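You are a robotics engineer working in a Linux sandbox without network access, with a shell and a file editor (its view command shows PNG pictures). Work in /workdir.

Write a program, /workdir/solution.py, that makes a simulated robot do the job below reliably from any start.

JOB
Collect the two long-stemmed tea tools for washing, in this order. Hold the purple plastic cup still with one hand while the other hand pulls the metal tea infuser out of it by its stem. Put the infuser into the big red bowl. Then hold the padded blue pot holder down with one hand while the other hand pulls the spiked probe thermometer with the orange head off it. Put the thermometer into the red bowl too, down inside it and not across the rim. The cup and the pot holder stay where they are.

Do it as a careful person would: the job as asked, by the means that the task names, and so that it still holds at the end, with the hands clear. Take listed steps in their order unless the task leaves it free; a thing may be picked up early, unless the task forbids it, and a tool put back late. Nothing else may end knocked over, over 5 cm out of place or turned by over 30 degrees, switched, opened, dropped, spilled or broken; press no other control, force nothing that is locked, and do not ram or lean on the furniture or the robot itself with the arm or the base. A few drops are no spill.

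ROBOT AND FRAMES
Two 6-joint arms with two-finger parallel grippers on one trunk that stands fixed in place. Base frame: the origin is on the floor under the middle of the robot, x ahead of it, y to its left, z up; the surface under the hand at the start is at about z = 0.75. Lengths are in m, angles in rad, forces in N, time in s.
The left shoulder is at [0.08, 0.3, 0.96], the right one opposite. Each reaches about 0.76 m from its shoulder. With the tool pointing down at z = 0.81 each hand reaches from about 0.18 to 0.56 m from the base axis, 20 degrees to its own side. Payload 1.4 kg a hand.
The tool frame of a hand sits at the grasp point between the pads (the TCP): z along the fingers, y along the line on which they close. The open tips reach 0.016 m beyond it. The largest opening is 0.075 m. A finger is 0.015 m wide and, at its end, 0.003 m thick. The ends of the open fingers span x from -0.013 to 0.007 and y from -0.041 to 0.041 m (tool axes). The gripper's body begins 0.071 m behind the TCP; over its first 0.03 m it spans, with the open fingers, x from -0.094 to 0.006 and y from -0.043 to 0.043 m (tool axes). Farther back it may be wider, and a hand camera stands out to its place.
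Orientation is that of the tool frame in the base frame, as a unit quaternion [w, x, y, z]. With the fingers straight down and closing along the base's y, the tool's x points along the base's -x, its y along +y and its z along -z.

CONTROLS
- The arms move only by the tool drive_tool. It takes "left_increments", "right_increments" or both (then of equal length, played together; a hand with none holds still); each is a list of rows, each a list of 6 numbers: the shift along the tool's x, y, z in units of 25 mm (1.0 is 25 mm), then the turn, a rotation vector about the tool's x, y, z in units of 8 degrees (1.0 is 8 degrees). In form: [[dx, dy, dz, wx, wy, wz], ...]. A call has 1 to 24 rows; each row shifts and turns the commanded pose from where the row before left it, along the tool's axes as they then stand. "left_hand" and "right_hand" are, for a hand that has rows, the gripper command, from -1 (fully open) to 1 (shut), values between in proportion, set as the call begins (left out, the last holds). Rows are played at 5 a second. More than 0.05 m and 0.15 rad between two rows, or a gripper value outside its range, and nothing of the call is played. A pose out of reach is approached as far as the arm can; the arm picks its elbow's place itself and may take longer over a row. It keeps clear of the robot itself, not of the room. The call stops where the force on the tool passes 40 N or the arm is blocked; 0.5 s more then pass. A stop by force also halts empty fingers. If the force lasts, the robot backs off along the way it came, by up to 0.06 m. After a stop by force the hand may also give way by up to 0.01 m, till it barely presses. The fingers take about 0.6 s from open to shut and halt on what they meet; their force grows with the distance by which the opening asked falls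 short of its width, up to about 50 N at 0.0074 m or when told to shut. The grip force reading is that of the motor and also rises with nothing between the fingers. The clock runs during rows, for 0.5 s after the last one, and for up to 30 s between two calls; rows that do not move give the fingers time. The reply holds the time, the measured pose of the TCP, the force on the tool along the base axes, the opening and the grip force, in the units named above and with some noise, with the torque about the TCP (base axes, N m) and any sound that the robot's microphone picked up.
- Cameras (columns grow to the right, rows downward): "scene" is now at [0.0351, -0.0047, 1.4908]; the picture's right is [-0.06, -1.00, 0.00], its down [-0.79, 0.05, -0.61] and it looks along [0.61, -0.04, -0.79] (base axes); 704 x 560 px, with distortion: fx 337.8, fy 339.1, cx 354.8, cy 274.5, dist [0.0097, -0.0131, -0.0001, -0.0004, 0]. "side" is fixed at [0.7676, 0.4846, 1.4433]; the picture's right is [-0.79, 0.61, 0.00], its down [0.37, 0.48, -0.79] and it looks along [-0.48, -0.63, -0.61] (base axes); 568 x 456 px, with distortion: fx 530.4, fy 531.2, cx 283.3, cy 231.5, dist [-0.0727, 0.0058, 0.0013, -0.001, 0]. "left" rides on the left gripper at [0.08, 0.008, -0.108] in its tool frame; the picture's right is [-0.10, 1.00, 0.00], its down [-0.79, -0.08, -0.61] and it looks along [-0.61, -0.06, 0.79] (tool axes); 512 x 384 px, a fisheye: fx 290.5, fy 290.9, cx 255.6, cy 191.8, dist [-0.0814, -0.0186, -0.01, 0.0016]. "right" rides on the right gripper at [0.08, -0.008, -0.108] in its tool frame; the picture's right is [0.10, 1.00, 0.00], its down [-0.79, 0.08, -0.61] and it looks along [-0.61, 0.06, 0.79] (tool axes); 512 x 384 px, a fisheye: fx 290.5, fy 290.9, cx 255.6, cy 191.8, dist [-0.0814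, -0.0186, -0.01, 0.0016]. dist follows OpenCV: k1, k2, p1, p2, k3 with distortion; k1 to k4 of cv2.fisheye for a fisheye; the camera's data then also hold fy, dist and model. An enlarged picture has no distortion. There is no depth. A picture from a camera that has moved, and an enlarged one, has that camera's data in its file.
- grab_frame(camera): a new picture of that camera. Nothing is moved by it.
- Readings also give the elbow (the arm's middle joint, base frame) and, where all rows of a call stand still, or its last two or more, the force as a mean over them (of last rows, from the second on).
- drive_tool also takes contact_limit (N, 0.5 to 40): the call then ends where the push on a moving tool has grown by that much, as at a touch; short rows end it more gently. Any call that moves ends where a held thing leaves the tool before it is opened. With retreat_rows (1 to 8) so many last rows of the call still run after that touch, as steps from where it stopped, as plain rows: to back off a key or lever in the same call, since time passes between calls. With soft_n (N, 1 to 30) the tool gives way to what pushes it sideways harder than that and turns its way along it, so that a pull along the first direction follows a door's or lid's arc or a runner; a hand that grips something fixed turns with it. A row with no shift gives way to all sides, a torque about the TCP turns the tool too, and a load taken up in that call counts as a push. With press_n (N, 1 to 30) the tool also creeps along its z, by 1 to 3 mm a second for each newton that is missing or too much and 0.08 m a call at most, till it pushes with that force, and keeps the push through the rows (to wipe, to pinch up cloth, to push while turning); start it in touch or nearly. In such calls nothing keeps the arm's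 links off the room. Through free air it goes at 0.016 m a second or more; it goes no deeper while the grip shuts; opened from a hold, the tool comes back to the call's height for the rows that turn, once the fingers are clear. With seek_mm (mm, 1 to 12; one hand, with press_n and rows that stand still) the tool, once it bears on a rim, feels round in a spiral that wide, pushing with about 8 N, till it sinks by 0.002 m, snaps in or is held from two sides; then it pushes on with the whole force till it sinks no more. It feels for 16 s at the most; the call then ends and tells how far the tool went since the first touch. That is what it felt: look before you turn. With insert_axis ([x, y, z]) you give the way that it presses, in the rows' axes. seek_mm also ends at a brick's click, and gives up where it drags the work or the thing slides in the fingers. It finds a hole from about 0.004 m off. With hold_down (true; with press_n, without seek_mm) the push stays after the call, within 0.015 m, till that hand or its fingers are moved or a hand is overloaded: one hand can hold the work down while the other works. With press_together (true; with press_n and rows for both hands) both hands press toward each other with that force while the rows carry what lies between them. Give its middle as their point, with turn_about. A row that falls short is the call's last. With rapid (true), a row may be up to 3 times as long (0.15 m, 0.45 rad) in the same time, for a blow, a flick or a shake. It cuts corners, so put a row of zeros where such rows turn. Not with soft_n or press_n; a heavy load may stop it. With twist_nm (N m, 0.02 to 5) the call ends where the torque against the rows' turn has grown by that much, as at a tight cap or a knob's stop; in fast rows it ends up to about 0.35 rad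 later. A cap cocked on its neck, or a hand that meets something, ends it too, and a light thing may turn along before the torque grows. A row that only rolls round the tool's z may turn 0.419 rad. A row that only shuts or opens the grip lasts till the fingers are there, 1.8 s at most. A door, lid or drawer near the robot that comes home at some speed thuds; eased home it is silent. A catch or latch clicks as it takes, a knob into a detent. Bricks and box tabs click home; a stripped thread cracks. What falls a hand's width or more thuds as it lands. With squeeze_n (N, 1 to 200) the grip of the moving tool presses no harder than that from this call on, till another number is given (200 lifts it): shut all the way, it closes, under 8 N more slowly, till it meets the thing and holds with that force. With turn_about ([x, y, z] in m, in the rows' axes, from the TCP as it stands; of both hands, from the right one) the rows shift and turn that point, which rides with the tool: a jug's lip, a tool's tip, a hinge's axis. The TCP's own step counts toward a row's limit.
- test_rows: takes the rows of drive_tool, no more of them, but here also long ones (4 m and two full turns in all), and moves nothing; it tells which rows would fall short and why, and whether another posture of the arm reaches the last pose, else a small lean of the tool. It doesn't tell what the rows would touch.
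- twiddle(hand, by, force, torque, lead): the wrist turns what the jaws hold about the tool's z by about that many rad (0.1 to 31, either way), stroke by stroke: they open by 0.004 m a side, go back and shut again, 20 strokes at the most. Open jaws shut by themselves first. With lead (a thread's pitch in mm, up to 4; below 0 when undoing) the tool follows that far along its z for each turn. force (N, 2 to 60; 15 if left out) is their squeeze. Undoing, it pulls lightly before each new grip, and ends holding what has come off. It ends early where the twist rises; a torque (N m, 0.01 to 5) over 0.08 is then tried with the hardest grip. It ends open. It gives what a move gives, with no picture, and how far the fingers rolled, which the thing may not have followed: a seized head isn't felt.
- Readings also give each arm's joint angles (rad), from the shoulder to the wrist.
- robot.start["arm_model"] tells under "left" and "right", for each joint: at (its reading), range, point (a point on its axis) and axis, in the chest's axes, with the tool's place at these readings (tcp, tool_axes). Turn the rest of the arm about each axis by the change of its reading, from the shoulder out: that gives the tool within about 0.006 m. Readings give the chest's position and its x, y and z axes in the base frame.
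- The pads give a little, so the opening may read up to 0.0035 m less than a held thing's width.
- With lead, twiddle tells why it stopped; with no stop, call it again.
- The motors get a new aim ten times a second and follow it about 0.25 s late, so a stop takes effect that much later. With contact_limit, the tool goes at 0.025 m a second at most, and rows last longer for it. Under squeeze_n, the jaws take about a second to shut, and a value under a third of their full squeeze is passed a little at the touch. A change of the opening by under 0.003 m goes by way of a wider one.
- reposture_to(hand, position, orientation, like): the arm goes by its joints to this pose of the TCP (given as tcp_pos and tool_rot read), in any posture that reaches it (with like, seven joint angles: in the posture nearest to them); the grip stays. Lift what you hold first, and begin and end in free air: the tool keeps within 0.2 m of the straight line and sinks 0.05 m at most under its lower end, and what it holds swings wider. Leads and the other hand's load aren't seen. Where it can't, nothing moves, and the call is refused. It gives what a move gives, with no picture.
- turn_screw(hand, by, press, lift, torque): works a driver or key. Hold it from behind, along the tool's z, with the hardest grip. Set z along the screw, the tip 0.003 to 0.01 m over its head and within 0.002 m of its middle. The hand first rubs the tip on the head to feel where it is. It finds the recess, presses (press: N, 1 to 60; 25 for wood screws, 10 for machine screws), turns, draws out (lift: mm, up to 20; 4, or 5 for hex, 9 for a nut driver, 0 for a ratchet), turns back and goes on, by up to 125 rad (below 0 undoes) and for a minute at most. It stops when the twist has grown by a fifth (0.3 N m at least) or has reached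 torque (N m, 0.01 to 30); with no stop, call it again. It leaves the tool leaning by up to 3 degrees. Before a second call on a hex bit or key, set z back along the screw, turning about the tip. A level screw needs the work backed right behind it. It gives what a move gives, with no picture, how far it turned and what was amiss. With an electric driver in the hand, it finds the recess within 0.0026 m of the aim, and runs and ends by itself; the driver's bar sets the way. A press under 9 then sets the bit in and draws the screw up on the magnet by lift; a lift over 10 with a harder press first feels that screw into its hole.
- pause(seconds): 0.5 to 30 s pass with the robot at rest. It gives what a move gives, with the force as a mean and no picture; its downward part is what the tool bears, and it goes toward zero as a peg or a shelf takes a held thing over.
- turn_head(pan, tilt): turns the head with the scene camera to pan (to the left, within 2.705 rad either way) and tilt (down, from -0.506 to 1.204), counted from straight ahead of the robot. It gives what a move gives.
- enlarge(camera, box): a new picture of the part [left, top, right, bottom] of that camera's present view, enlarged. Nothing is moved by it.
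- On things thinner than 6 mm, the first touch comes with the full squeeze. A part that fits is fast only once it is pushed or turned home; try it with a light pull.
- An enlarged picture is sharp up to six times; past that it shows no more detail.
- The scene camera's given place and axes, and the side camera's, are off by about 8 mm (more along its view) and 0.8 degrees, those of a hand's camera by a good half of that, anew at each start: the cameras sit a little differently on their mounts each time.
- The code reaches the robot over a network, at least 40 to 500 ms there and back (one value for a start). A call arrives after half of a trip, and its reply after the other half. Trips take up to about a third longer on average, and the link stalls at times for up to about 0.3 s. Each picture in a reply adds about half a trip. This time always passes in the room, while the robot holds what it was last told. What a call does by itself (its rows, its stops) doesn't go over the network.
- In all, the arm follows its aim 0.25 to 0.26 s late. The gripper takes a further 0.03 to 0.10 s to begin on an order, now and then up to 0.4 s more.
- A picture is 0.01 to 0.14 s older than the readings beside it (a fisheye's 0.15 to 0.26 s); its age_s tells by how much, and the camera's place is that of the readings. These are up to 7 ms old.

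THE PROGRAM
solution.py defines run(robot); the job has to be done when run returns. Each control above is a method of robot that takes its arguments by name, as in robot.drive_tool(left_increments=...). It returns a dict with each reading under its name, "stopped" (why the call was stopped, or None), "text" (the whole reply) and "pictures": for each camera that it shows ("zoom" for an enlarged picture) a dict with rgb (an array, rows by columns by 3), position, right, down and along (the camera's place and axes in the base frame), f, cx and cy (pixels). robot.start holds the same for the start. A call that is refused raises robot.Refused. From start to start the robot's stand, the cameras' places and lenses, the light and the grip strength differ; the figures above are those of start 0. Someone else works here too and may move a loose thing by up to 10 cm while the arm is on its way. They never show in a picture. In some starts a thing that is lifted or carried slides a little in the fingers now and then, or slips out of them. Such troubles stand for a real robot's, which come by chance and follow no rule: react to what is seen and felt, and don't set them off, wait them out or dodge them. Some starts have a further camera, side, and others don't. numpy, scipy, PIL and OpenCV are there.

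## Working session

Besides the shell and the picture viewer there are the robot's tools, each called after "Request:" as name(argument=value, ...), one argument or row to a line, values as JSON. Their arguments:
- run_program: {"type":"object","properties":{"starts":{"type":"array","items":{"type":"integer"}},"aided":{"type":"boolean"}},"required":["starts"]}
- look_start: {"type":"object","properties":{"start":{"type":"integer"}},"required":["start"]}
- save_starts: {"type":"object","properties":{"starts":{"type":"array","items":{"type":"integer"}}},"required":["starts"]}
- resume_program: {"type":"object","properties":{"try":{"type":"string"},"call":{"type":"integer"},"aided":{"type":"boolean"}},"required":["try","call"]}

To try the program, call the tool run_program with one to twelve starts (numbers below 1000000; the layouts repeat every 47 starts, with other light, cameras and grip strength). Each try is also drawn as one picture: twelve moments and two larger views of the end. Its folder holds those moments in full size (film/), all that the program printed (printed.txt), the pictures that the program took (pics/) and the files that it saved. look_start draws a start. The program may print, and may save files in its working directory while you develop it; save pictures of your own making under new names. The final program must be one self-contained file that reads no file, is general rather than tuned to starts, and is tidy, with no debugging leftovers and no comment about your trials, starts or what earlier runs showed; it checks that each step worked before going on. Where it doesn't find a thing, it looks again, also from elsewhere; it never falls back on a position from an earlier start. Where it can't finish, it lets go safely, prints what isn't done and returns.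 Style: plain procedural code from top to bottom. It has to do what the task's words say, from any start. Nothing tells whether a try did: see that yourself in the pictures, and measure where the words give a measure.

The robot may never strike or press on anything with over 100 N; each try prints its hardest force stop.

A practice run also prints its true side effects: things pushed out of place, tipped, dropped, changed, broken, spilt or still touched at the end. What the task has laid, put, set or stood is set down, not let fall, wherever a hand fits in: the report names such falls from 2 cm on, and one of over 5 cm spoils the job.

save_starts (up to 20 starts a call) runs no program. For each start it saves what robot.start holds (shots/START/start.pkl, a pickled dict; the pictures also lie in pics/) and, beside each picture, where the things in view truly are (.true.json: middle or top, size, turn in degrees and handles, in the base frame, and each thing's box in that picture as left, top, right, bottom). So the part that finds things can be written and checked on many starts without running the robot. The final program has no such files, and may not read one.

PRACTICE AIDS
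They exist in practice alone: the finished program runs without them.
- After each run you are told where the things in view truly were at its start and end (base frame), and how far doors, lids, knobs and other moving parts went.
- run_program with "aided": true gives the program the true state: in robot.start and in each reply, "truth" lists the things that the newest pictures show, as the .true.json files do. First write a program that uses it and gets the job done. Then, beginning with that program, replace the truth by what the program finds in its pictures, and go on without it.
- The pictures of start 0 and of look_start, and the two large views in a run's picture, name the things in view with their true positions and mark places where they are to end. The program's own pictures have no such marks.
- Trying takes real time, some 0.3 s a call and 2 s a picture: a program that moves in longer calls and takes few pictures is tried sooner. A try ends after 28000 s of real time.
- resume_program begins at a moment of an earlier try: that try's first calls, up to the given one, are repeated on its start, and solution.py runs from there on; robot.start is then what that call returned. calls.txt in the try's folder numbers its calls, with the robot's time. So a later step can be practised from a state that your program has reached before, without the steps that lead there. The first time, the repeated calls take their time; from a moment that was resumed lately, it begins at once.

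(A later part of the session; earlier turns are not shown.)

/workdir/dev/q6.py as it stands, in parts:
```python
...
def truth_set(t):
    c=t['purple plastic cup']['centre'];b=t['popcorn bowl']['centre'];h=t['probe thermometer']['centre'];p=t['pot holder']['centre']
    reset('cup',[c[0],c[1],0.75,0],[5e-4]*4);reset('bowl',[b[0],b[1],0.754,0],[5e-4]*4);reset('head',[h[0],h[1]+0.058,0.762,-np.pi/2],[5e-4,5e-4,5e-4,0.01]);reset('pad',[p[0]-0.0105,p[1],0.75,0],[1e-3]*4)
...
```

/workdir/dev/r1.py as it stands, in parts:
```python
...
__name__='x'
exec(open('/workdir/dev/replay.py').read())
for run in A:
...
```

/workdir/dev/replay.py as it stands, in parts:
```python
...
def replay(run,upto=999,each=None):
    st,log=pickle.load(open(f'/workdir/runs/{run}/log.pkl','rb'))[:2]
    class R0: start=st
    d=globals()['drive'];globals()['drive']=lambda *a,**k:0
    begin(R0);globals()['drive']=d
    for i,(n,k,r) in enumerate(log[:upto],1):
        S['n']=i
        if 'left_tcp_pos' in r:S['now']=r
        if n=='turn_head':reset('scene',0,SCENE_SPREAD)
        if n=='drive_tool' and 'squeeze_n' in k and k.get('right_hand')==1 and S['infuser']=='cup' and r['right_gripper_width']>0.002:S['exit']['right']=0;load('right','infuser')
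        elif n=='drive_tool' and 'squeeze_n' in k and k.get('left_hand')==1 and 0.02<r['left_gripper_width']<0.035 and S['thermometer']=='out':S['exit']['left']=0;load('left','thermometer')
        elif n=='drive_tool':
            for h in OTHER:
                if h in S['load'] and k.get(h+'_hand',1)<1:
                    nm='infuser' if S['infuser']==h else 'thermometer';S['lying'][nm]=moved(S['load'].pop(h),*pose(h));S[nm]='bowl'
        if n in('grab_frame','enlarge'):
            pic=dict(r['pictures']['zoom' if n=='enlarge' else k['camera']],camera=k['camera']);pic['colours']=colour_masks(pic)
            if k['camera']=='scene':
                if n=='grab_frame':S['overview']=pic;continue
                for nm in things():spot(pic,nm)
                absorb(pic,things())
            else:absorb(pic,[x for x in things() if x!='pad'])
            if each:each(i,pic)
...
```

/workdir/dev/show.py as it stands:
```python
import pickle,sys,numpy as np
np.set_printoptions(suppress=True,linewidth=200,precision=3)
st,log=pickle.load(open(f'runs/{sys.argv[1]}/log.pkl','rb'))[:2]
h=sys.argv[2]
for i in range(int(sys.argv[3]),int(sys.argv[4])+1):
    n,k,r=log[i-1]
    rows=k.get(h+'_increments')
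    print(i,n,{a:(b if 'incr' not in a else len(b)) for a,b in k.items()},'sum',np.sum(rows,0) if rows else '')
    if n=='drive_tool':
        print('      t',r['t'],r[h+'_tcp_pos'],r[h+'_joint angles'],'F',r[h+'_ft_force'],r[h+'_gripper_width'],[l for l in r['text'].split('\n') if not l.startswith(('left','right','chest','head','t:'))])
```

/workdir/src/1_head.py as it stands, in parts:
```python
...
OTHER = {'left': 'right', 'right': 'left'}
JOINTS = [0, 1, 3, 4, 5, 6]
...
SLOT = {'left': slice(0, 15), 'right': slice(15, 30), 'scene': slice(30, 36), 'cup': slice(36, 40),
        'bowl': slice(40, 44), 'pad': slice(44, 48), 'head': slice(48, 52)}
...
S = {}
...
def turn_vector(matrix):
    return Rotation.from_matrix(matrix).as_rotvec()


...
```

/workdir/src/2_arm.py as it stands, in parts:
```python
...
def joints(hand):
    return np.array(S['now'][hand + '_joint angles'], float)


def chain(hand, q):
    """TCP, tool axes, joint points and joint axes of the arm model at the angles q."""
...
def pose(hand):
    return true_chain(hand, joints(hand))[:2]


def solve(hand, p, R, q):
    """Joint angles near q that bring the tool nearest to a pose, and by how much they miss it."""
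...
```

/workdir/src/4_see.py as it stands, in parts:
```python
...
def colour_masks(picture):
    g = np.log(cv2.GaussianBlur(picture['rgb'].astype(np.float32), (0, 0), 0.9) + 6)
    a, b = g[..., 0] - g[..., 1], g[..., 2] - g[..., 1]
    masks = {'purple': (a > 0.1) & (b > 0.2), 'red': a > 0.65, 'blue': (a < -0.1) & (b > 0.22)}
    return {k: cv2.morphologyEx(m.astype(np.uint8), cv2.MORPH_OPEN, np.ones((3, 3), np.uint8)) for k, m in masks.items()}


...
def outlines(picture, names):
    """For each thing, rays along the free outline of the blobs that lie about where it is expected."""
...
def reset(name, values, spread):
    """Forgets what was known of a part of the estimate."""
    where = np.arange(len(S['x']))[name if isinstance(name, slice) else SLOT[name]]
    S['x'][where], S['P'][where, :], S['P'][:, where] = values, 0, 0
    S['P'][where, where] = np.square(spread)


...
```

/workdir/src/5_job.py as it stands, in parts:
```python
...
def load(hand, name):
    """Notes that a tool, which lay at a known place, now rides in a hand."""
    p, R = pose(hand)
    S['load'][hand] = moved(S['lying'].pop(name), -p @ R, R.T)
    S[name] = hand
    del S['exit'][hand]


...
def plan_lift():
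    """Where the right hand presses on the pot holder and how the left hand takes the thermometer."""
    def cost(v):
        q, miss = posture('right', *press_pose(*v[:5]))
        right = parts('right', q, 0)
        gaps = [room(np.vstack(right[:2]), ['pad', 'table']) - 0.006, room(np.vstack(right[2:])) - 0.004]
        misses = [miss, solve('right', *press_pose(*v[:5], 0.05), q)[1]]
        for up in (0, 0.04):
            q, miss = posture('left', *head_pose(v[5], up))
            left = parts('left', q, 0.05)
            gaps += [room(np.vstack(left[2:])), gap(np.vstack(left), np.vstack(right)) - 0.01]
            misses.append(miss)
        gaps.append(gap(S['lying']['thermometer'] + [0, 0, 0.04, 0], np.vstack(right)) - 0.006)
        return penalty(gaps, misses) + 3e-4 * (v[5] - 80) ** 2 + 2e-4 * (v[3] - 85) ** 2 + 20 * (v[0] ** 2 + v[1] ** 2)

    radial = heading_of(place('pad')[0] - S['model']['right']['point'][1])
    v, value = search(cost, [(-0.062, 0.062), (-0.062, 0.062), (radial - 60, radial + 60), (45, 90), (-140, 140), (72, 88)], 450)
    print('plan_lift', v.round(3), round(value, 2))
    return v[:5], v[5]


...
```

View /workdir/dev/m.png

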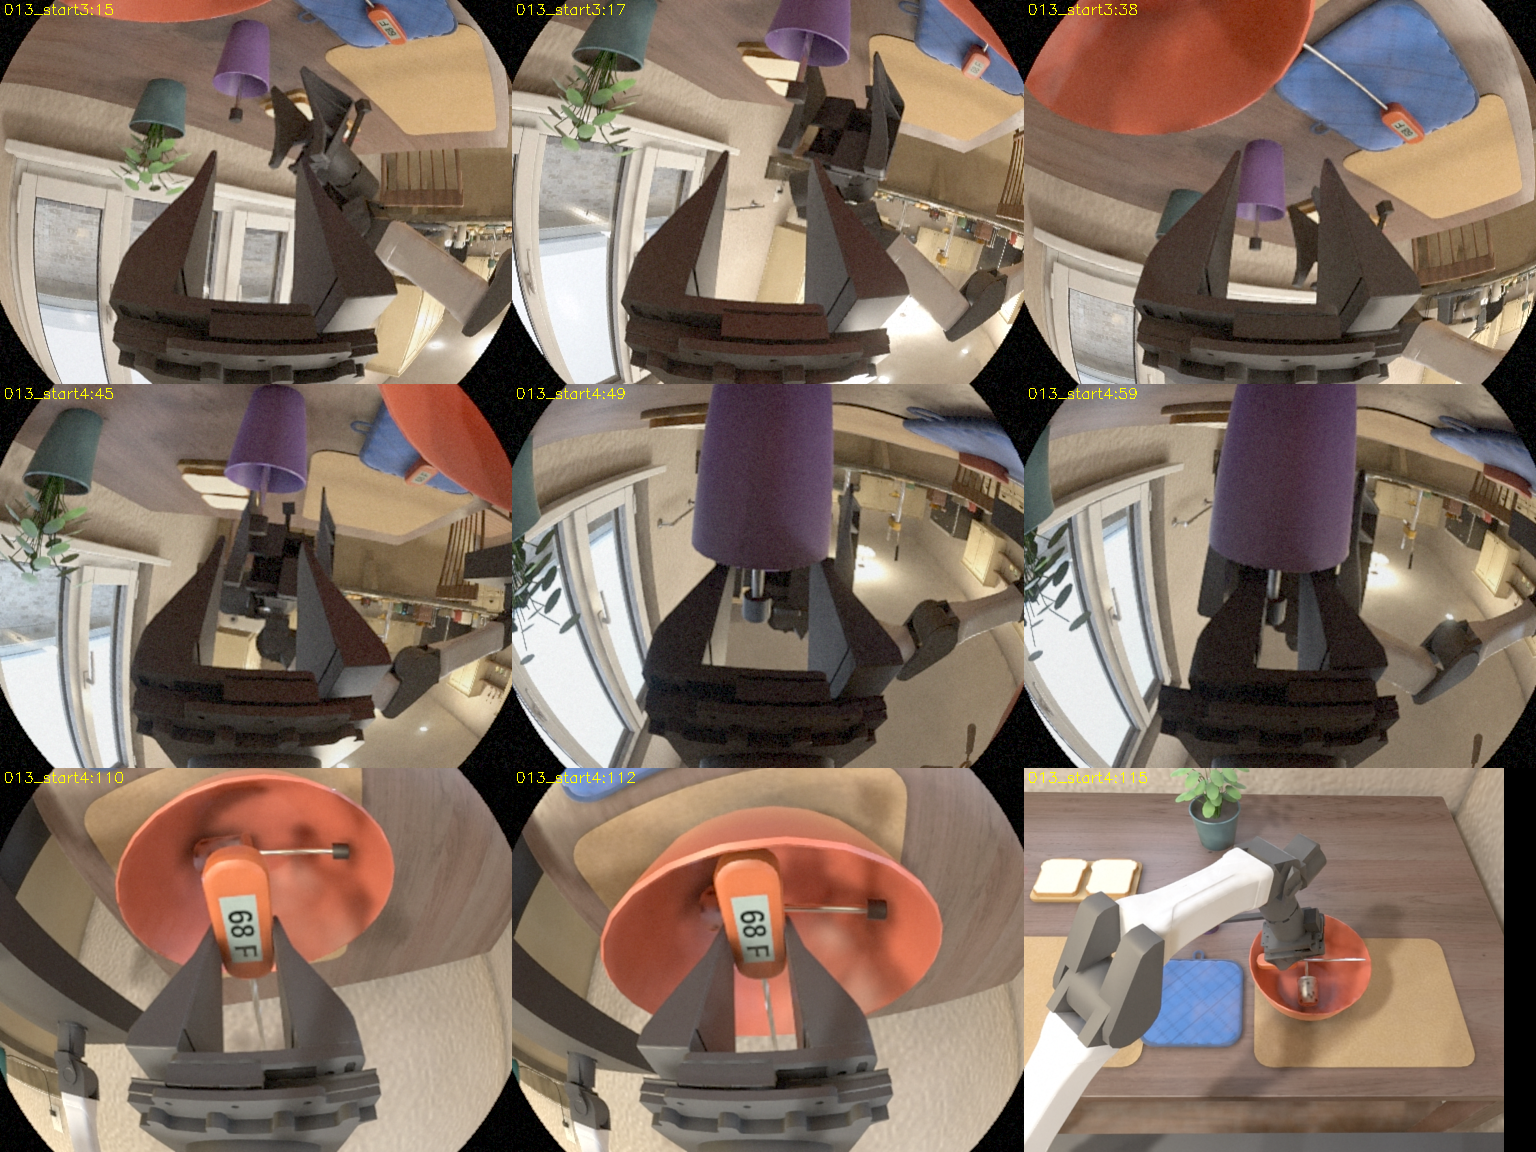

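```bash
cd /workdir && python3 dev/q6.py 013_start3 013_start4 2>&1 | grep -v " l q" | cut -c1-230; python3 - <<'EOF'
import pickle,numpy as np
np.set_printoptions(suppress=True,linewidth=200,precision=4)
for r in ('013_start2','013_start3','013_start4','011_start0','011_start1'):
    st,log,states=pickle.load(open(f'/workdir/runs/{r}/log.pkl','rb'))
    print(r,{h:states[5]['eye'][h]['position'] for h in ('left','right')})
st,log,states=pickle.load(open(f'/workdir/runs/013_start3/log.pkl','rb'))
for i in (14,15,16,17):print(i,np.degrees(states[i]['x'][15:21]),1000*states[i]['x'][21:27],np.degrees(states[i]['x'][27:30]))
EOF
python3 dev/replay.py 013_start3 15 17 >/dev/null
```

```text
013_start3
 15 r q [ 0.58  0.52  1.3   0.63  1.55 -0.02] dp [-8.  9. 17.] tool [-10.  12. -14.] dR [ 2.  -6.7  3. ] tool [-0.3 -6.6 -3.7] w456 [-6.6 -0.4 -3.6] c 28 cbh sd 2.3 0.4
 38 r q [0.59 0.7  1.21 0.84 1.59 0.06] dp [-5. 11. 10.] tool [-5. 13. -9.] dR [ 2.8 -6.1  3.5] tool [-0.8 -6.7 -3.6] w456 [-6.7 -0.4 -3.7] c 23 cbh sd 1.1 0.3
 53 r q [0.59 0.69 1.2  0.82 1.59 0.05] dp [-5. 11. 11.] tool [-6. 12. -9.] dR [ 2.7 -6.2  3.5] tool [-0.7 -6.7 -3.6] w456 [-6.8 -0.3 -3.7] c 22 cbh sd 1.1 0.3
013_start4
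  0 r q [ 0.    0.47  1.63  1.05  1.58 -0.  ] dp [-4.  1.  4.] tool [ 4.  1. -4.] dR [ 1.5 -3.1 -1.5] tool [-1.5 -3.1  1.5] w456 [-3.1 -1.5  1.5] c 25 cb sd 5.0 0.9
 15 r q [ 0.62  0.36  1.52  0.58  1.55 -0.02] dp [-4.  5.  7.] tool [-4.  6. -5.] dR [ 1.6 -1.6  0.3] tool [-0.5 -2.2 -0. ] w456 [-2.2 -0.5  0. ] c 37 cbh sd 2.1 0.5
 17 r q [ 0.4   1.13  0.5   0.92  0.94 -0.73] dp [-8.  1.  3.] tool [-2.  8. -3.] dR [ 0.7 -1.4 -0.2] tool [ 0.9 -1.  -0.8] w456 [-1.7  0.   0.2] c 11 cb sd 1.5 0.6
 43 r q [ 0.64  0.41  1.44  0.63  1.58 -0.03] dp [-3.  2.  7.] tool [-4.  3. -6.] dR [ 2.1 -1.   0.4] tool [-1.1 -2.   0.4] w456 [-2.  -1.1  0.4] c 23 cbh sd 2.0 0.4
 45 r q [ 0.39  1.16  0.45  0.95  0.9  -0.81] dp [-1.  0. 15.] tool [-12.   1. -10.] dR [ 2.7 -2.5  0.4] tool [ 1.1 -3.1 -1.6] w456 [-3.7 -1.5  0.7] c 29 cb sd 1.9 0.7
 73 r q [0.48 0.78 0.93 1.22 1.69 0.37] dp [-1.  5.  3.] tool [-0.  4. -3.] dR [ 1.7 -1.8 -0.7] tool [-1.3 -2.   1.1] w456 [-2.3 -0.5  0.9] c 8 cb sd 1.9 0.6
 75 r q [0.46 0.75 1.23 0.94 1.68 0.37] dp [-2.  3.  3.] tool [ 1.  3. -4.] dR [ 2.4 -1.6 -0.8] tool [-2.  -1.8  1.4] w456 [-2.4 -1.2  1.1] c 8 cb sd 1.3 0.5
 82 r q [0.45 0.84 1.25 0.84 1.68 0.36] dp [-7.  3.  3.] tool [ 6.  3. -5.] dR [ 1.9 -2.2 -1.9] tool [-1.2 -2.3  2.3] w456 [-2.6 -0.3  2. ] c 9 cb sd 3.0 0.7
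 84 r q [0.45 0.84 1.25 0.84 1.68 0.36] dp [-8.  3.  3.] tool [ 6.  3. -5.] dR [ 1.9 -2.2 -1.9] tool [-1.2 -2.3  2.3] w456 [-2.6 -0.3  2.1] c 9 cb sd 2.7 0.7
 86 r q [0.45 0.78 1.06 1.09 1.68 0.36] dp [-2.  3.  2.] tool [ 1.  3. -3.] dR [ 1.7 -2.2 -1. ] tool [-1.2 -2.3  1.4] w456 [-2.6 -0.4  1.2] c 40 cbh sd 1.3 0.4
 92 r q [ 1.17  1.12  0.77  1.04  2.09 -0.53] dp [-6.  1.  1.] tool [-1.  5. -4.] dR [1.8 2.  0.2] tool [-1.8 -1.8  0.7] w456 [-0.7 -2.5  0.3] c 17 ch sd 3.5 0.8
013_start2 {'left': array([ 0.0782,  0.0097, -0.1055]), 'right': array([ 0.0775, -0.0113, -0.1084])}
013_start3 {'left': array([ 0.0822,  0.0116, -0.1101]), 'right': array([ 0.0765, -0.0079, -0.1047])}
013_start4 {'left': array([ 0.0781,  0.0126, -0.1124]), 'right': array([ 0.0818, -0.0117, -0.1136])}
011_start0 {'left': array([ 0.0792,  0.0068, -0.1021]), 'right': array([ 0.0746, -0.005 , -0.1036])}
011_start1 {'left': array([ 0.0839,  0.0058, -0.1083]), 'right': array([ 0.0849, -0.0105, -0.1099])}
14 [0. 0. 0. 0. 0. 0.] [0. 0. 0. 0. 0. 0.] [0. 0. 0.]
15 [ 0.3324 -0.9171 -0.6528 -5.1225 -0.4076 -2.7175] [-1.8514  0.9684  5.3339 -0.1769  0.0926  0.5098] [ 0.0283 -0.0843  0.0288]
16 [ 0.3324 -0.9171 -0.6528 -5.1225 -0.4076 -2.7175] [-1.8514  0.9684  5.3339 -0.1769  0.0926  0.5098] [ 0.0283 -0.0843  0.0288]
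17 [  0.0444  -3.0998  -2.1921 -10.1865  -1.3977  -3.6634] [16.4488  7.031  39.4239  0.1237  0.0406  0.2342] [ 0.0473 -0.0474 -0.0116]
```

View /workdir/dev/m.png

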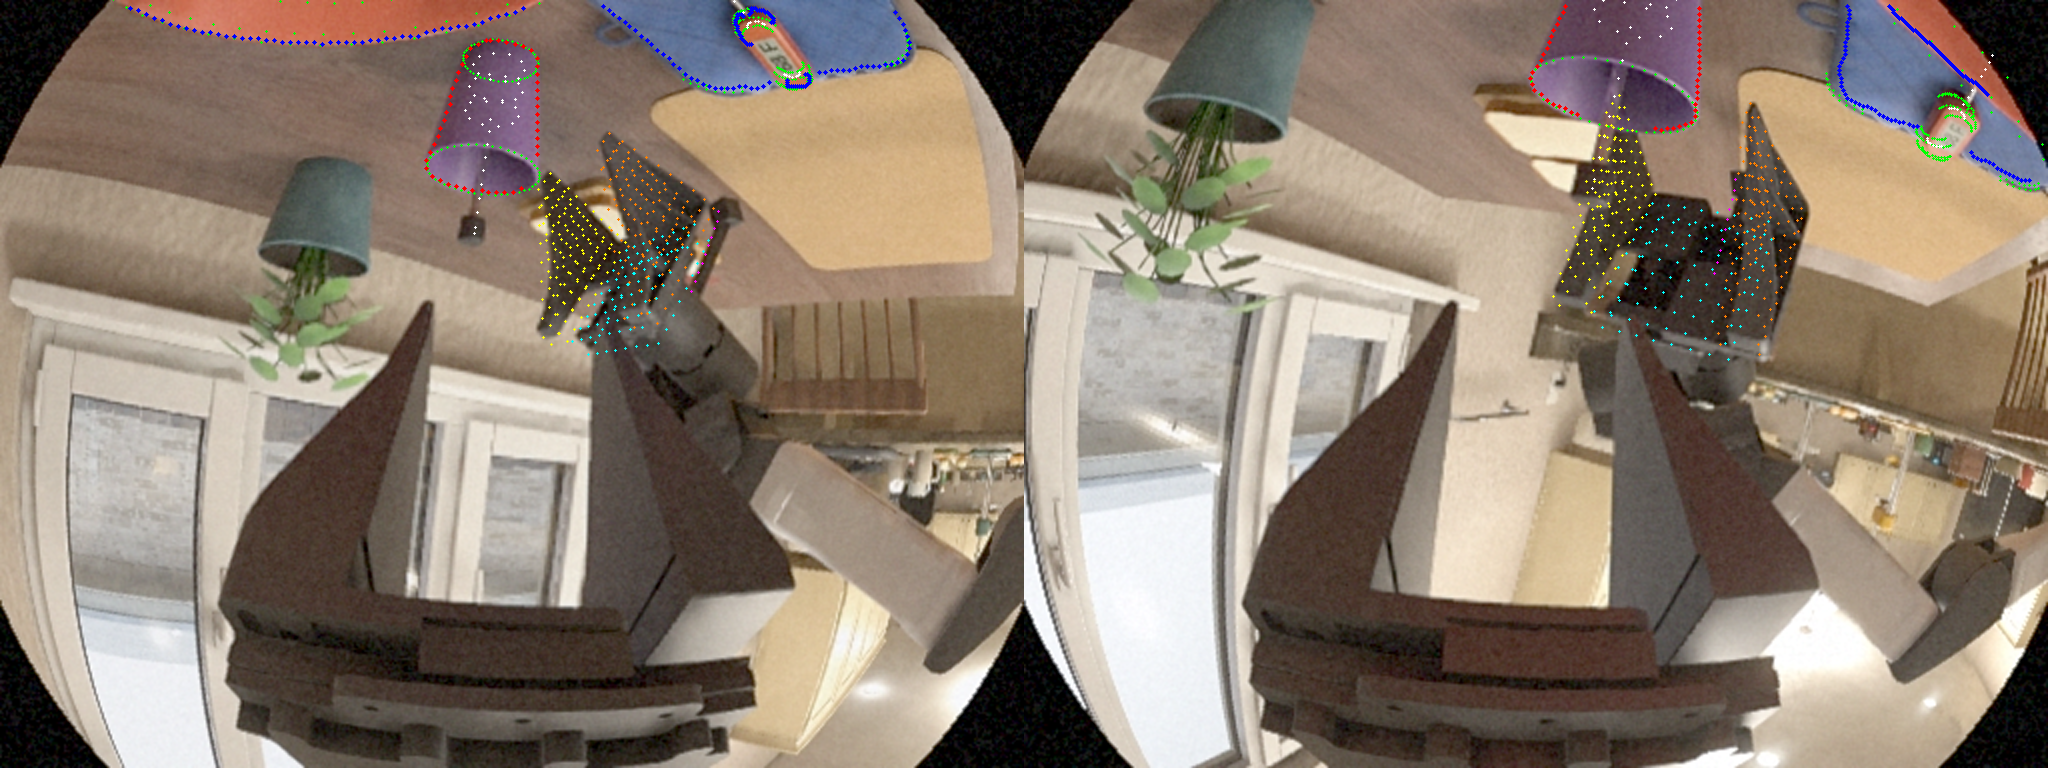

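```bash
cd /workdir && cat > dev/q7.py <<'EOF'
"""free camera fits against the true things -> true joint angles"""
import sys;A=sys.argv[1:];sys.argv=sys.argv[:1]
__name__='x'
exec(open('/workdir/dev/replay.py').read())
fit=_fit
def truth_set(t):
    c=t['purple plastic cup']['centre'];b=t['popcorn bowl']['centre'];h=t['probe thermometer']['centre'];p=t['pot holder']['centre']
    reset('cup',[c[0],c[1],0.75,0],[5e-4]*4);reset('bowl',[b[0],b[1],0.754,0],[5e-4]*4);reset('head',[h[0],h[1]+0.058,0.762,-np.pi/2],[5e-4,5e-4,5e-4,0.01]);reset('pad',[p[0]-0.0105,p[1],0.75,0],[1e-3]*4)
def ik(h,p,R,q):
    q=q.copy()
    for _ in range(200):
        a,A_,pts,ax=chain(h,q);e=np.r_[p-a,0.2*turn_vector(R@A_.T)];J=np.vstack([np.cross(ax,a-pts).T,0.2*ax.T])
        s=np.linalg.solve(J.T@J+1e-5*np.eye(6),J.T@e);q+=np.insert(s*min(1,0.1/np.abs(s).max()),2,0)
    return q,np.linalg.norm(e)
out=[]
for run in A:
    st,log,states=pickle.load(open(f'runs/{run}/log.pkl','rb'))
    S.clear();replay(run,0);tr={}
    for t in st['truth']:
        if 'centre' in t:tr[t['name']]=t
    items=[];now=st
    for i,(n,k,r) in enumerate(log,1):
        if 'left_tcp_pos' in r:now=r
        for t in r.get('truth') or []:
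            if 'centre' in t:tr[t['name']]=t
        if n=='grab_frame' and k['camera'] in OTHER and i in states:items.append((i,k['camera'],r['pictures'][k['camera']],now,dict(tr),states[i]))
    for i,h,pic,now,t,state in sorted(items,key=lambda a:(a[1],a[0])):
        S['now']=now;pic=dict(pic,camera=h);pic['colours']=colour_masks(pic);S['load']=state['load'];S['x']=state['x'].copy()
        if int(run[:3])<13:S['x'][:30]=0;S['x'][3:6]=state['x'][3:6];S['x'][18:21]=state['x'][18:21]
        q=joints(h);truth_set(t)
        names=['cup','bowl','pad']+['head']*bool(t['probe thermometer']['centre'][2]<0.771)
        for _ in range(2):
            reset(h,S['x'][SLOT[h]],[1e-5]*9+[0.03]*3+[0.15]*3)
            seen=outlines(pic,names)
            if not seen:break
            r=fit(pic,seen,S['P']);S['x'][SLOT[h]]=r[1][SLOT[h]]
        if not seen:continue
        p,R=pose(h);p0,R0,pts,ax=chain(h,q)
        sd=np.sqrt(np.diag(r[2])[SLOT[h]][9:]);w=turn_vector(R@R0.T);th,e=ik(h,p,R,q)
        if sd[:3].max()>0.006:continue
        out.append((run,i,h,q,p,R,r[2][SLOT[h],SLOT[h]][9:,9:],r[0],np.array(now[h+'_ft_force']),S['model'][h],S['chest']))
        print(run,'%3d'%i,h[0],'q',q[JOINTS].round(2),'dq',np.degrees(th-q)[JOINTS].round(1),'dp',((p-p0)*1000).round(),'w456',np.degrees(np.linalg.solve(ax[3:].T,w)).round(1),'c',round(r[0]),''.join(n[0] for n in seen),'sd %.1f e %.0f'%(sd[:3].max()*1000,e*1000))
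pickle.dump(out,open('dev/poses.pkl','wb'))
EOF
python3 dev/q7.py 011_start2 013_start2 013_start3 013_start4 011_start0 011_start1 2>&1 | sed 's/  */ /g' > /tmp/q7.txt; grep "start2\|start3\|start4 .* r " /tmp/q7.txt; python3 dev/show.py 013_start3 right 16 16
```

```text
011_start2 8 l q [-0.11 1.04 0.61 1.29 0.71 -1.6 ] dq [ -0.2 15. -22.8 18.1 -0.4 1. ] dp [-18. -1. -34.] w456 [10.4 -0.3 1.2] c 41 cbph sd 1.2 e 3
011_start2 22 l q [-0.12 0.99 0.6 1.29 0.71 -1.74] dq [ -0.4 14.7 -22.5 17.7 -0.5 1. ] dp [-16. 1. -35.] w456 [ 9.6 -0.4 1.5] c 32 cbph sd 1.4 e 1
013_start2 8 l q [ 0.25 -0.06 1.99 0.51 1.56 -0.02] dq [-1.5 5.1 -4.9 6. -1. -0.2] dp [ 2. 7. -12.] w456 [ 6.1 -0.1 1. ] c 11 cbp sd 3.3 e 0
013_start2 10 l q [-0.11 0.95 0.91 1.23 0.6 -1.7 ] dq [ 0.1 10.7 -19.6 14.9 -0.3 0.6] dp [ 2. -2. -4.] w456 [ 6.2 -0.3 0.4] c 49 cbph sd 1.2 e 0
013_start2 12 l q [-0.09 1.16 0.86 1.01 0.48 -1.58] dq [ -0.2 10.3 -20.1 15.9 0.1 1.1] dp [-0. 2. -3.] w456 [5.5 0.2 1.6] c 9 cb sd 1.1 e 0
013_start2 19 l q [-0.09 1.16 0.86 1.01 0.48 -1.58] dq [ -0.2 10.3 -20.4 16. 0.3 1.1] dp [-0. 3. -3.] w456 [5.5 0.3 1.6] c 11 cb sd 1.1 e 0
013_start2 27 l q [-0.03 1.18 0.88 0.89 0.46 -1.48] dq [ -0.4 11.4 -23.1 18.5 0.7 0.6] dp [ 1. 5. -3.] w456 [6.1 0.7 1.3] c 13 cb sd 1.3 e 0
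013_start2 65 l q [ 0.18 0.35 1.83 0.8 1.31 -1.4 ] dq [-1.3 4.8 -6.1 7.2 -0.6 -0.2] dp [-1. 7. -5.] w456 [ 5.5 -0.5 1.2] c 9 cbph sd 1.8 e 0
013_start2 67 l q [ 0.24 0.47 1.9 0.6 1.32 -1.34] dq [-1.5 4.3 -6.1 7.8 -0.6 -0.3] dp [-2. 9. -5.] w456 [ 5.6 -0.4 1.2] c 10 cbph sd 1.3 e 0
013_start2 70 l q [ 0.27 0.55 1.92 0.5 1.32 -1.31] dq [-1.3 4.2 -6.7 8.7 0. -0.4] dp [-1. 9. -3.] w456 [5.8 0.1 0.9] c 4 cp sd 2.4 e 0
013_start2 72 l q [ 0.23 0.43 1.87 0.68 1.32 -1.35] dq [-1.1 5.2 -7. 8.2 -0.3 -0.4] dp [-1. 7. -5.] w456 [ 6.1 -0.3 0.8] c 5 cp sd 2.9 e 0
013_start2 78 l q [0.89 0.62 1.21 0.92 1.94 0.9 ] dq [-2.7 2.7 -3.2 5.3 -1.2 -2.2] dp [ 8. 23. -10.] w456 [ 5.8 -0.4 0.6] c 15 cbp sd 1.1 e 0
013_start2 80 l q [0.92 0.7 1.32 0.72 1.95 0.94] dq [-2.9 2.3 -2.8 5.2 -1.1 -2.1] dp [ 9. 25. -10.] w456 [ 5.7 -0.2 0.8] c 31 cbp sd 1.1 e 0
013_start2 85 l q [0.91 0.75 1.41 0.59 1.96 0.93] dq [ -3.6 -2.1 7.1 -7.3 -3.4 -12.3] dp [ 12. 29. -13.] w456 [-1.3 -1.8 -8.9] c 20 bp sd 1.2 e 0
013_start2 87 l q [0.91 0.75 1.41 0.58 1.95 0.93] dq [ -3.7 -1.8 6.5 -6.5 -4. -13. ] dp [ 11. 29. -14.] w456 [-0.9 -2.5 -9.6] c 23 bp sd 1.2 e 0
013_start2 89 l q [0.91 0.69 1.25 0.83 1.95 0.93] dq [-2.8 2.9 -3.6 5.6 -1.2 -2. ] dp [ 9. 23. -10.] w456 [ 5.9 -0.4 0.9] c 34 cbp sd 1.1 e 0
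013_start2 15 r q [ 0.68 0.45 1.38 0.61 1.55 -0.02] dq [-0.8 -0.5 0.6 0.7 -1.5 1.5] dp [-3. -4. -1.] w456 [ 0.8 -1. 2.1] c 20 cbph sd 1.9 e 0
013_start2 17 r q [ 0.48 1.07 0.64 0.69 0.96 -0.7 ] dq [-0.6 0.7 -1.1 2.1 -1.7 1.1] dp [-4. -4. -3.] w456 [ 1.3 -1.3 1.7] c 20 cb sd 1.8 e 0
013_start2 40 r q [ 0.64 0.69 1.03 1.24 1.32 -1.25] dq [-0.1 0.2 -0.2 0.9 -0.7 2. ] dp [-5. -2. -2.] w456 [ 1. -0.6 2.1] c 41 cbph sd 1.3 e 0
013_start2 42 r q [ 0.61 0.81 1.09 1.12 1.3 -1.27] dq [-0.4 -0. 0.4 0.6 -0.8 1.6] dp [-4. -4. -1.] w456 [ 0.8 -0.7 2. ] c 17 cb sd 1.5 e 0
013_start2 49 r q [ 0.64 0.87 1.2 0.94 1.31 -1.24] dq [-1.4 -1.7 3. -0.3 0. -0.1] dp [ -2. -16. -0.] w456 [0.7 0.2 1.3] c 26 cb sd 4.1 e 0
013_start2 51 r q [ 0.64 0.87 1.22 0.93 1.31 -1.24] dq [-1.3 -2. 3.6 -0.6 0.2 0. ] dp [ -3. -16. -0.] w456 [0.6 0.3 1.4] c 29 cb sd 4.7 e 0
013_start2 53 r q [ 0.64 0.82 1. 1.18 1.31 -1.24] dq [-0.9 0.5 -0.5 1.2 -1.6 1.4] dp [-2. -5. -2.] w456 [ 1. -1.5 2.4] c 22 cbp sd 1.4 e 0
013_start2 59 r q [ 1.15 0.77 1.44 0.54 1.89 -1.72] dq [-0.6 -0.9 3.9 -2.6 -0.9 1.3] dp [ -1. -11. -12.] w456 [ 0.6 -0.7 1.9] c 6 bph sd 2.7 e 0
013_start3 8 l q [ 0.31 0.19 1.72 0.52 1.56 -0.02] dq [-1.3 0.2 -1.6 1.9 -1.9 4.6] dp [-0. 1. 5.] w456 [ 0.6 -1. 5.6] c 12 cbp sd 3.2 e 0
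013_start3 10 l q [ 0.02 1.17 0.72 1.06 0.7 -1.22] dq [-1.5 -2.1 4.3 -2.6 -2.1 5.1] dp [-5. 8. 4.] w456 [-2. -1.9 7.2] c 17 cbp sd 1.3 e 0
013_start3 12 l q [ 0.03 1.21 0.82 0.62 0.57 -1.1 ] dq [-1.5 -0.2 -0.3 1.6 -1.6 4.4] dp [-5. 12. 4.] w456 [-1. -0.9 6.9] c 12 cb sd 1.2 e 0
013_start3 19 l q [ 0.03 1.21 0.82 0.62 0.57 -1.1 ] dq [-1.4 1.1 -3.7 5.1 -1.1 3.3] dp [-4. 12. 6.] w456 [ 0.4 -0.4 5.7] c 15 cb sd 1.2 e 0
013_start3 31 l q [ 0.35 0.21 1.73 0.52 1.6 -0.09] dq [-1.8 0.9 -3.1 3.3 -2.5 4.2] dp [2. 3. 6.] w456 [ 1.2 -1.4 5.6] c 13 cbp sd 3.6 e 0
013_start3 33 l q [ 0.03 1.12 0.77 0.93 0.74 -1.12] dq [-1.4 -1.6 3.1 -1.9 -2.3 4.9] dp [-5. 7. 4.] w456 [-1.7 -1.9 6.8] c 26 cbp sd 1.2 e 0
013_start3 35 l q [ 0.03 1.17 0.9 0.49 0.59 -1. ] dq [-1.3 -0.8 0.9 0.9 -1.4 4.7] dp [-7. 10. 4.] w456 [-0.7 -0.7 6.6] c 14 cb sd 1.2 e 0
013_start3 46 l q [ 0.33 0.22 1.73 0.5 1.61 -0.08] dq [-1.6 1.2 -3.3 3.4 -2.3 4.4] dp [2. 2. 5.] w456 [ 1.3 -1.3 5.7] c 10 cbp sd 3.9 e 0
013_start3 48 l q [ 0.03 1.08 0.76 0.85 0.74 -1.1 ] dq [-1. 0.4 -1.3 1.3 -1.9 4.9] dp [-4. 4. 4.] w456 [-0.4 -1.5 6.1] c 63 cbph sd 1.1 e 0
013_start3 50 l q [ 0.02 1.14 0.95 0.46 0.6 -1. ] dq [-1.3 -1. 1.5 0.3 -1.6 4.7] dp [-7. 9. 3.] w456 [-0.8 -0.9 6.7] c 13 cb sd 1.2 e 0
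013_start3 15 r q [ 0.58 0.52 1.3 0.63 1.55 -0.02] dq [ 1.9 -6.2 8.7 -9.2 1. -2.2] dp [-9. 10. 17.] w456 [-6.7 -0.2 -3.6] c 22 cbph sd 2.4 e 0
013_start3 17 r q [ 0.37 1.28 0.36 0.88 1. -0.54] dq [ 1.4 -16.7 21.5 -20.9 1.4 -1.8] dp [18. 19. 84.] w456 [-15.6 0.6 -2.8] c 12 cbp sd 2.2 e 0
013_start3 38 r q [0.59 0.7 1.21 0.84 1.59 0.06] dq [ 2.6 -8.6 12.3 -11.1 2.3 -1.9] dp [-11. 10. 16.] w456 [-7.5 1.2 -4.1] c 26 ph sd 5.8 e 0
013_start4 15 r q [ 0.62 0.36 1.52 0.58 1.55 -0.02] dq [ 0.6 -2.1 2.4 -2.5 -0.2 0.6] dp [-4. 4. 7.] w456 [-2.2 -0.6 0.1] c 37 cbph sd 2.2 e 0
013_start4 17 r q [ 0.4 1.13 0.5 0.92 0.94 -0.73] dq [ 0.5 -7.4 14.2 -8.8 0.3 0.7] dp [-8. 2. 3.] w456 [-1.7 0.1 0.2] c 9 cb sd 1.5 e 0
013_start4 21 r q [ 0.42 1.32 0.76 -0.17 0.57 -0.25] dq [ -1. -3.6 9.7 -11.5 -2.4 4.1] dp [-7. -9. 6.] w456 [-5.6 -1.6 4.3] c 2 c sd 4.7 e 0
013_start4 43 r q [ 0.64 0.41 1.44 0.63 1.58 -0.03] dq [ 0.1 -2.1 2.3 -2.3 -1. 0.4] dp [-3. 2. 7.] w456 [-2.1 -1. 0.4] c 24 cbph sd 2.0 e 0
013_start4 45 r q [ 0.39 1.16 0.45 0.95 0.9 -0.81] dq [ 0.2 -8.8 15.4 -10.9 -0.4 1.2] dp [-3. 3. 15.] w456 [-4.1 -0.6 0.9] c 47 cbph sd 1.1 e 0
013_start4 49 r q [ 0.42 1.31 0.82 -0.19 0.57 -0.26] dq [ -1.4 -2.4 8.9 -13.5 -3.9 4.7] dp [ -7. -12. 5.] w456 [-7.2 -2.7 4.9] c 1 c sd 3.6 e 0
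013_start4 73 r q [0.48 0.78 0.93 1.22 1.69 0.37] dq [ 0.2 -2.7 4.1 -3.6 -0.6 1.1] dp [-1. 4. 3.] w456 [-2.3 -0.6 0.9] c 11 cbp sd 1.8 e 0
013_start4 75 r q [0.46 0.75 1.23 0.94 1.68 0.37] dq [-0.1 -2.9 4.3 -3.9 -1.2 1.1] dp [-2. 3. 3.] w456 [-2.4 -1.2 1.2] c 11 cbp sd 1.3 e 0
013_start4 82 r q [0.45 0.84 1.25 0.84 1.68 0.36] dq [ 0.7 -4.5 7.5 -5.7 0.3 2.9] dp [-9. 3. 3.] w456 [-2.8 0. 2.2] c 8 cb sd 3.1 e 0
013_start4 84 r q [0.45 0.84 1.25 0.84 1.68 0.36] dq [ 0.7 -4.6 7.6 -5.7 0.3 2.9] dp [-9. 3. 3.] w456 [-2.7 0. 2.3] c 8 cb sd 2.8 e 0
013_start4 86 r q [0.45 0.78 1.06 1.09 1.68 0.36] dq [ 0.2 -3.6 5.7 -4.8 -0.3 1.4] dp [-2. 2. 2.] w456 [-2.6 -0.4 1.2] c 44 cbph sd 1.3 e 0
013_start4 92 r q [ 1.17 1.12 0.77 1.04 2.09 -0.53] dq [ 0.1 -2. 3.6 -2.7 -1.9 0.7] dp [-6. 2. -3.] w456 [-1.1 -1.9 0.6] c 19 cph sd 3.2 e 0
16 drive_tool {'right_increments': 8} sum [-0.396 -3.256  4.409 -2.897 -1.031 -2.657]
      t 35.0 [0.6138, -0.0078, 0.8738] [0.372, 1.279, 0.0, 0.358, 0.883, 0.998, -0.543] F [7.8, 3.8, -1.9] 0.0399 []
```

```bash
cd /workdir && cat dev/c1.py; grep -h "straight" runs/013_start*/printed.txt runs/011_start0/printed.txt | cut -c1-110 | sed 's/  */ /g' | awk '{printf "%s\n",$0}' | head -50
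```

```text
import sys;A=sys.argv[1:];sys.argv=sys.argv[:1]
__name__='x'
exec(open('/workdir/dev/replay.py').read())
def rot(qq):return Rotation.from_quat(np.roll(qq,-1)).as_matrix()
def ik(h,p,R,q):
    q=q.copy()
    for it in range(200):
        a,B,pts,ax=chain(h,q);J=np.vstack([np.cross(ax,a-pts).T,0.2*ax.T]);e=np.r_[p-a,0.2*turn_vector(R@B.T)]
        q=q+np.insert(0.5*np.linalg.solve(J.T@J+2e-4*np.eye(6),J.T@e),2,0)
    return q,np.linalg.norm(e),np.linalg.svd(J)[1][-1]
for run in A:
    st,log=pickle.load(open(f'runs/{run}/log.pkl','rb'))[:2];print(run);replay(run,0)
    cmd={h:[np.array(st[h+'_tcp_pos']),rot(st[h+'_tool_rot'])] for h in OTHER}
    for i,(n,k,r) in enumerate(log,1):
        if n!='drive_tool':continue
        for h in OTHER:
            rows=k.get(h+'_increments')
            if rows is None:continue
            p,R=cmd[h]
            for row in rows:
                row=np.array(row);p=p+R@row[:3]*0.025;R=R@turn(row[3:]*np.radians(8))
            m,M=np.array(r[h+'_tcp_pos']),rot(r[h+'_tool_rot'])
            if r['stopped']:p,R=m,M
            cmd[h]=p,R;q=np.array(r[h+'_joint angles']);c,C,pts,ax=chain(h,q)
            qa,miss,sv=ik(h,p+c-m,R@M.T@C,q)
            extra=[l for l in r['text'].split('\n') if not l.startswith(('left','right','chest','head','t:','stops'))]
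            print(i,h[0],'q',q[JOINTS].round(2),'chain-read',((c-m)*1000).round(1),'cmd-read',((p-m)*1000).round(),np.degrees(turn_vector(R@M.T)).round(1),'aim q3 %.2f miss %.1f sv %.3f'%(qa[3],miss*1000,sv),r.get(h+" joints allow a turn about the tool's z of"),extra[:1] if extra else '')
 [20-20] straight right [0.61 0.142 0.866] err [ -2.9 0.2 -11.3] [-0.5 0.9 0.3] room 0.019 gap 0.046
 [22-24] straight right [0.61 0.143 0.86 ] err [-1.4 0.5 0.2] [ 0. -0. 0.1] room 0.023 gap 0.047
 [26-26] straight left [0.609 0.191 0.815] err [-3.3 0.2 -4.4] [-0.4 0.5 0. ] room 0.014 gap 0.037
 [28-28] straight left [0.611 0.163 0.815] err [-1.1 -2.2 0.8] [-0.6 0.3 -0.2] room 0.019 gap 0.019
 [31-31] straight right [0.61 0.142 0.859] err [0.3 1.1 1.2] [ 0.2 -0.2 -0. ] room 0.023 gap 0.015
 [34-34] straight right [0.61 0.143 0.978] err [-2.7 -0.5 -2.8] [-0.1 -0.1 -0.3] room 0.030 gap 0.012
 [41-41] straight right [ 0.445 -0.028 0.871] err [ 3.1 1.3 -0.3] [ 0.1 -0.2 -0.2] room 0.030 gap 0.285
 [43-43] straight right [ 0.444 -0.025 0.845] err [-1.6 -1.6 -3. ] [-0.3 0.7 0.1] room 0.030 gap 0.291
 [61-61] straight right [0.361 0.135 0.788] err [-1.3 -1.6 -1.7] [-0.6 0.2 0.2] room 0.030 gap 0.149
 [68-68] straight left [0.432 0.207 0.781] err [ 1.7 -0.1 1. ] [-0.1 -0.2 -0.3] room 0.030 gap 0.033
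 [71-71] straight left [0.432 0.222 0.831] err [-0.7 0.5 0.5] [ 0.1 0.4 -0.3] room 0.030 gap 0.042
 [79-79] straight left [ 0.397 -0.058 0.862] err [ 2.2 -5.2 4.7] [-0.5 -0.6 -0.3] room 0.030 gap 0.195
 [81-81] straight left [ 0.399 -0.058 0.836] err [ 2.1 -1.4 1.2] [-0.7 -0.6 0.3] room 0.030 gap 0.205
 [20-20] straight right [0.614 0.095 0.866] err [-1.3 0.1 -5.1] [-0. 0.9 0. ] room 0.024 gap 0.058
 [22-23] straight right [0.614 0.095 0.86 ] err [ 1. 0.5 -0.6] [ 0.1 -0.6 -0.2] room 0.022 gap 0.057
 [48-48] straight right [0.612 0.095 0.866] err [-2.7 2.1 -3.1] [0.4 0.1 0.5] room 0.025 gap 0.054
 [50-52] straight right [0.613 0.096 0.86 ] err [-0.8 0.8 -4.2] [-0.5 0. -0.2] room 0.020 gap 0.054
 [54-54] straight left [0.61 0.144 0.818] err [ 0.7 -2.4 4.5] [-0.6 -0.6 -0.5] room 0.025 gap 0.032
 [56-57] straight left [0.614 0.117 0.818] err [ 0.9 1.5 -0.6] [-0.1 0.3 0.2] room 0.021 gap 0.019
 [60-62] straight right [0.618 0.102 0.86 ] err [-3.5 -0.2 -6.7] [-0.4 0.8 -0.1] room 0.017 gap 0.015
 [74-74] straight right [ 0.473 -0.095 0.867] err [1.2 0.8 2.1] [ 0.3 -0.8 -0.1] room 0.030 gap 0.365
 [76-77] straight right [ 0.475 -0.095 0.841] err [-1.8 -0.8 -4.2] [-0.3 0.7 0.1] room 0.030 gap 0.369
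 [94-94] straight right [0.348 0.137 0.785] err [ 3. -1.3 -1.7] [-0.2 -0.2 0.1] room 0.030 gap 0.102
 [101-101] straight left [0.433 0.159 0.781] err [ 0.3 -0.5 -0.2] [-0. -0.1 -0.3] room 0.030 gap 0.029
 [104-104] straight left [0.432 0.173 0.831] err [-1.1 1.4 -2.4] [ 0.2 0.3 -0.1] room 0.030 gap 0.047
 [111-111] straight left [ 0.453 -0.044 0.86 ] err [ 1.3 0.3 -2.3] [-0. -0.1 0.1] room 0.030 gap 0.225
 [18-18] straight right [0.606 0.047 0.87 ] err [-0.3 1.8 -1. ] [ 0.2 -0.2 0.5] room 0.030 gap 0.048
 [20-22] straight right [0.606 0.048 0.864] err [-0.9 1. -1. ] [-0. 0. 0.2] room 0.030 gap 0.048
 [24-24] straight left [0.607 0.095 0.818] err [-2.2 -1.6 -2.2] [-0.1 0.4 0. ] room 0.018 gap 0.032
 [26-26] straight left [0.607 0.066 0.818] err [ 0.1 -3.3 1. ] [-0.6 -0.3 -0.6] room 0.019 gap 0.020
 [29-29] straight right [0.605 0.047 0.864] err [ 0.7 -0.2 0.5] [ 0.1 -0.4 -0. ] room 0.030 gap 0.019
 [32-32] straight right [0.606 0.047 0.982] err [-1.2 -1.2 -5.7] [-0.2 0.5 -0. ] room 0.030 gap 0.013
 [39-39] straight right [ 0.451 -0.122 0.876] err [-1.3 -1.1 2.1] [-0. -0.3 -0. ] room 0.030 gap 0.373
 [41-41] straight right [ 0.451 -0.119 0.85 ] err [ 1.2 2.9 -0.1] [ 0.7 -0.8 0.5] room 0.030 gap 0.375
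 [59-59] straight right [0.361 0.003 0.787] err [-1.6 0.9 -1. ] [-0.6 -0.2 -0. ] room 0.030 gap 0.265
 [66-66] straight left [0.428 0.122 0.781] err [ 1.3 -0.9 0.2] [-0.3 -0.4 -0.1] room 0.030 gap 0.033
 [69-69] straight left [0.429 0.138 0.831] err [-1.1 -0. -3.5] [0.3 0.3 0.1] room 0.030 gap 0.057
 [76-76] straight left [ 0.393 -0.124 0.856] err [ 3.2 -2.6 2.1] [-0.2 -0.5 -0.1] room 0.030 gap 0.165
 [78-78] straight left [ 0.395 -0.126 0.83 ] err [ 1.5 -1.1 -0.6] [-0.4 -0.5 0.2] room 0.016 gap 0.171
```

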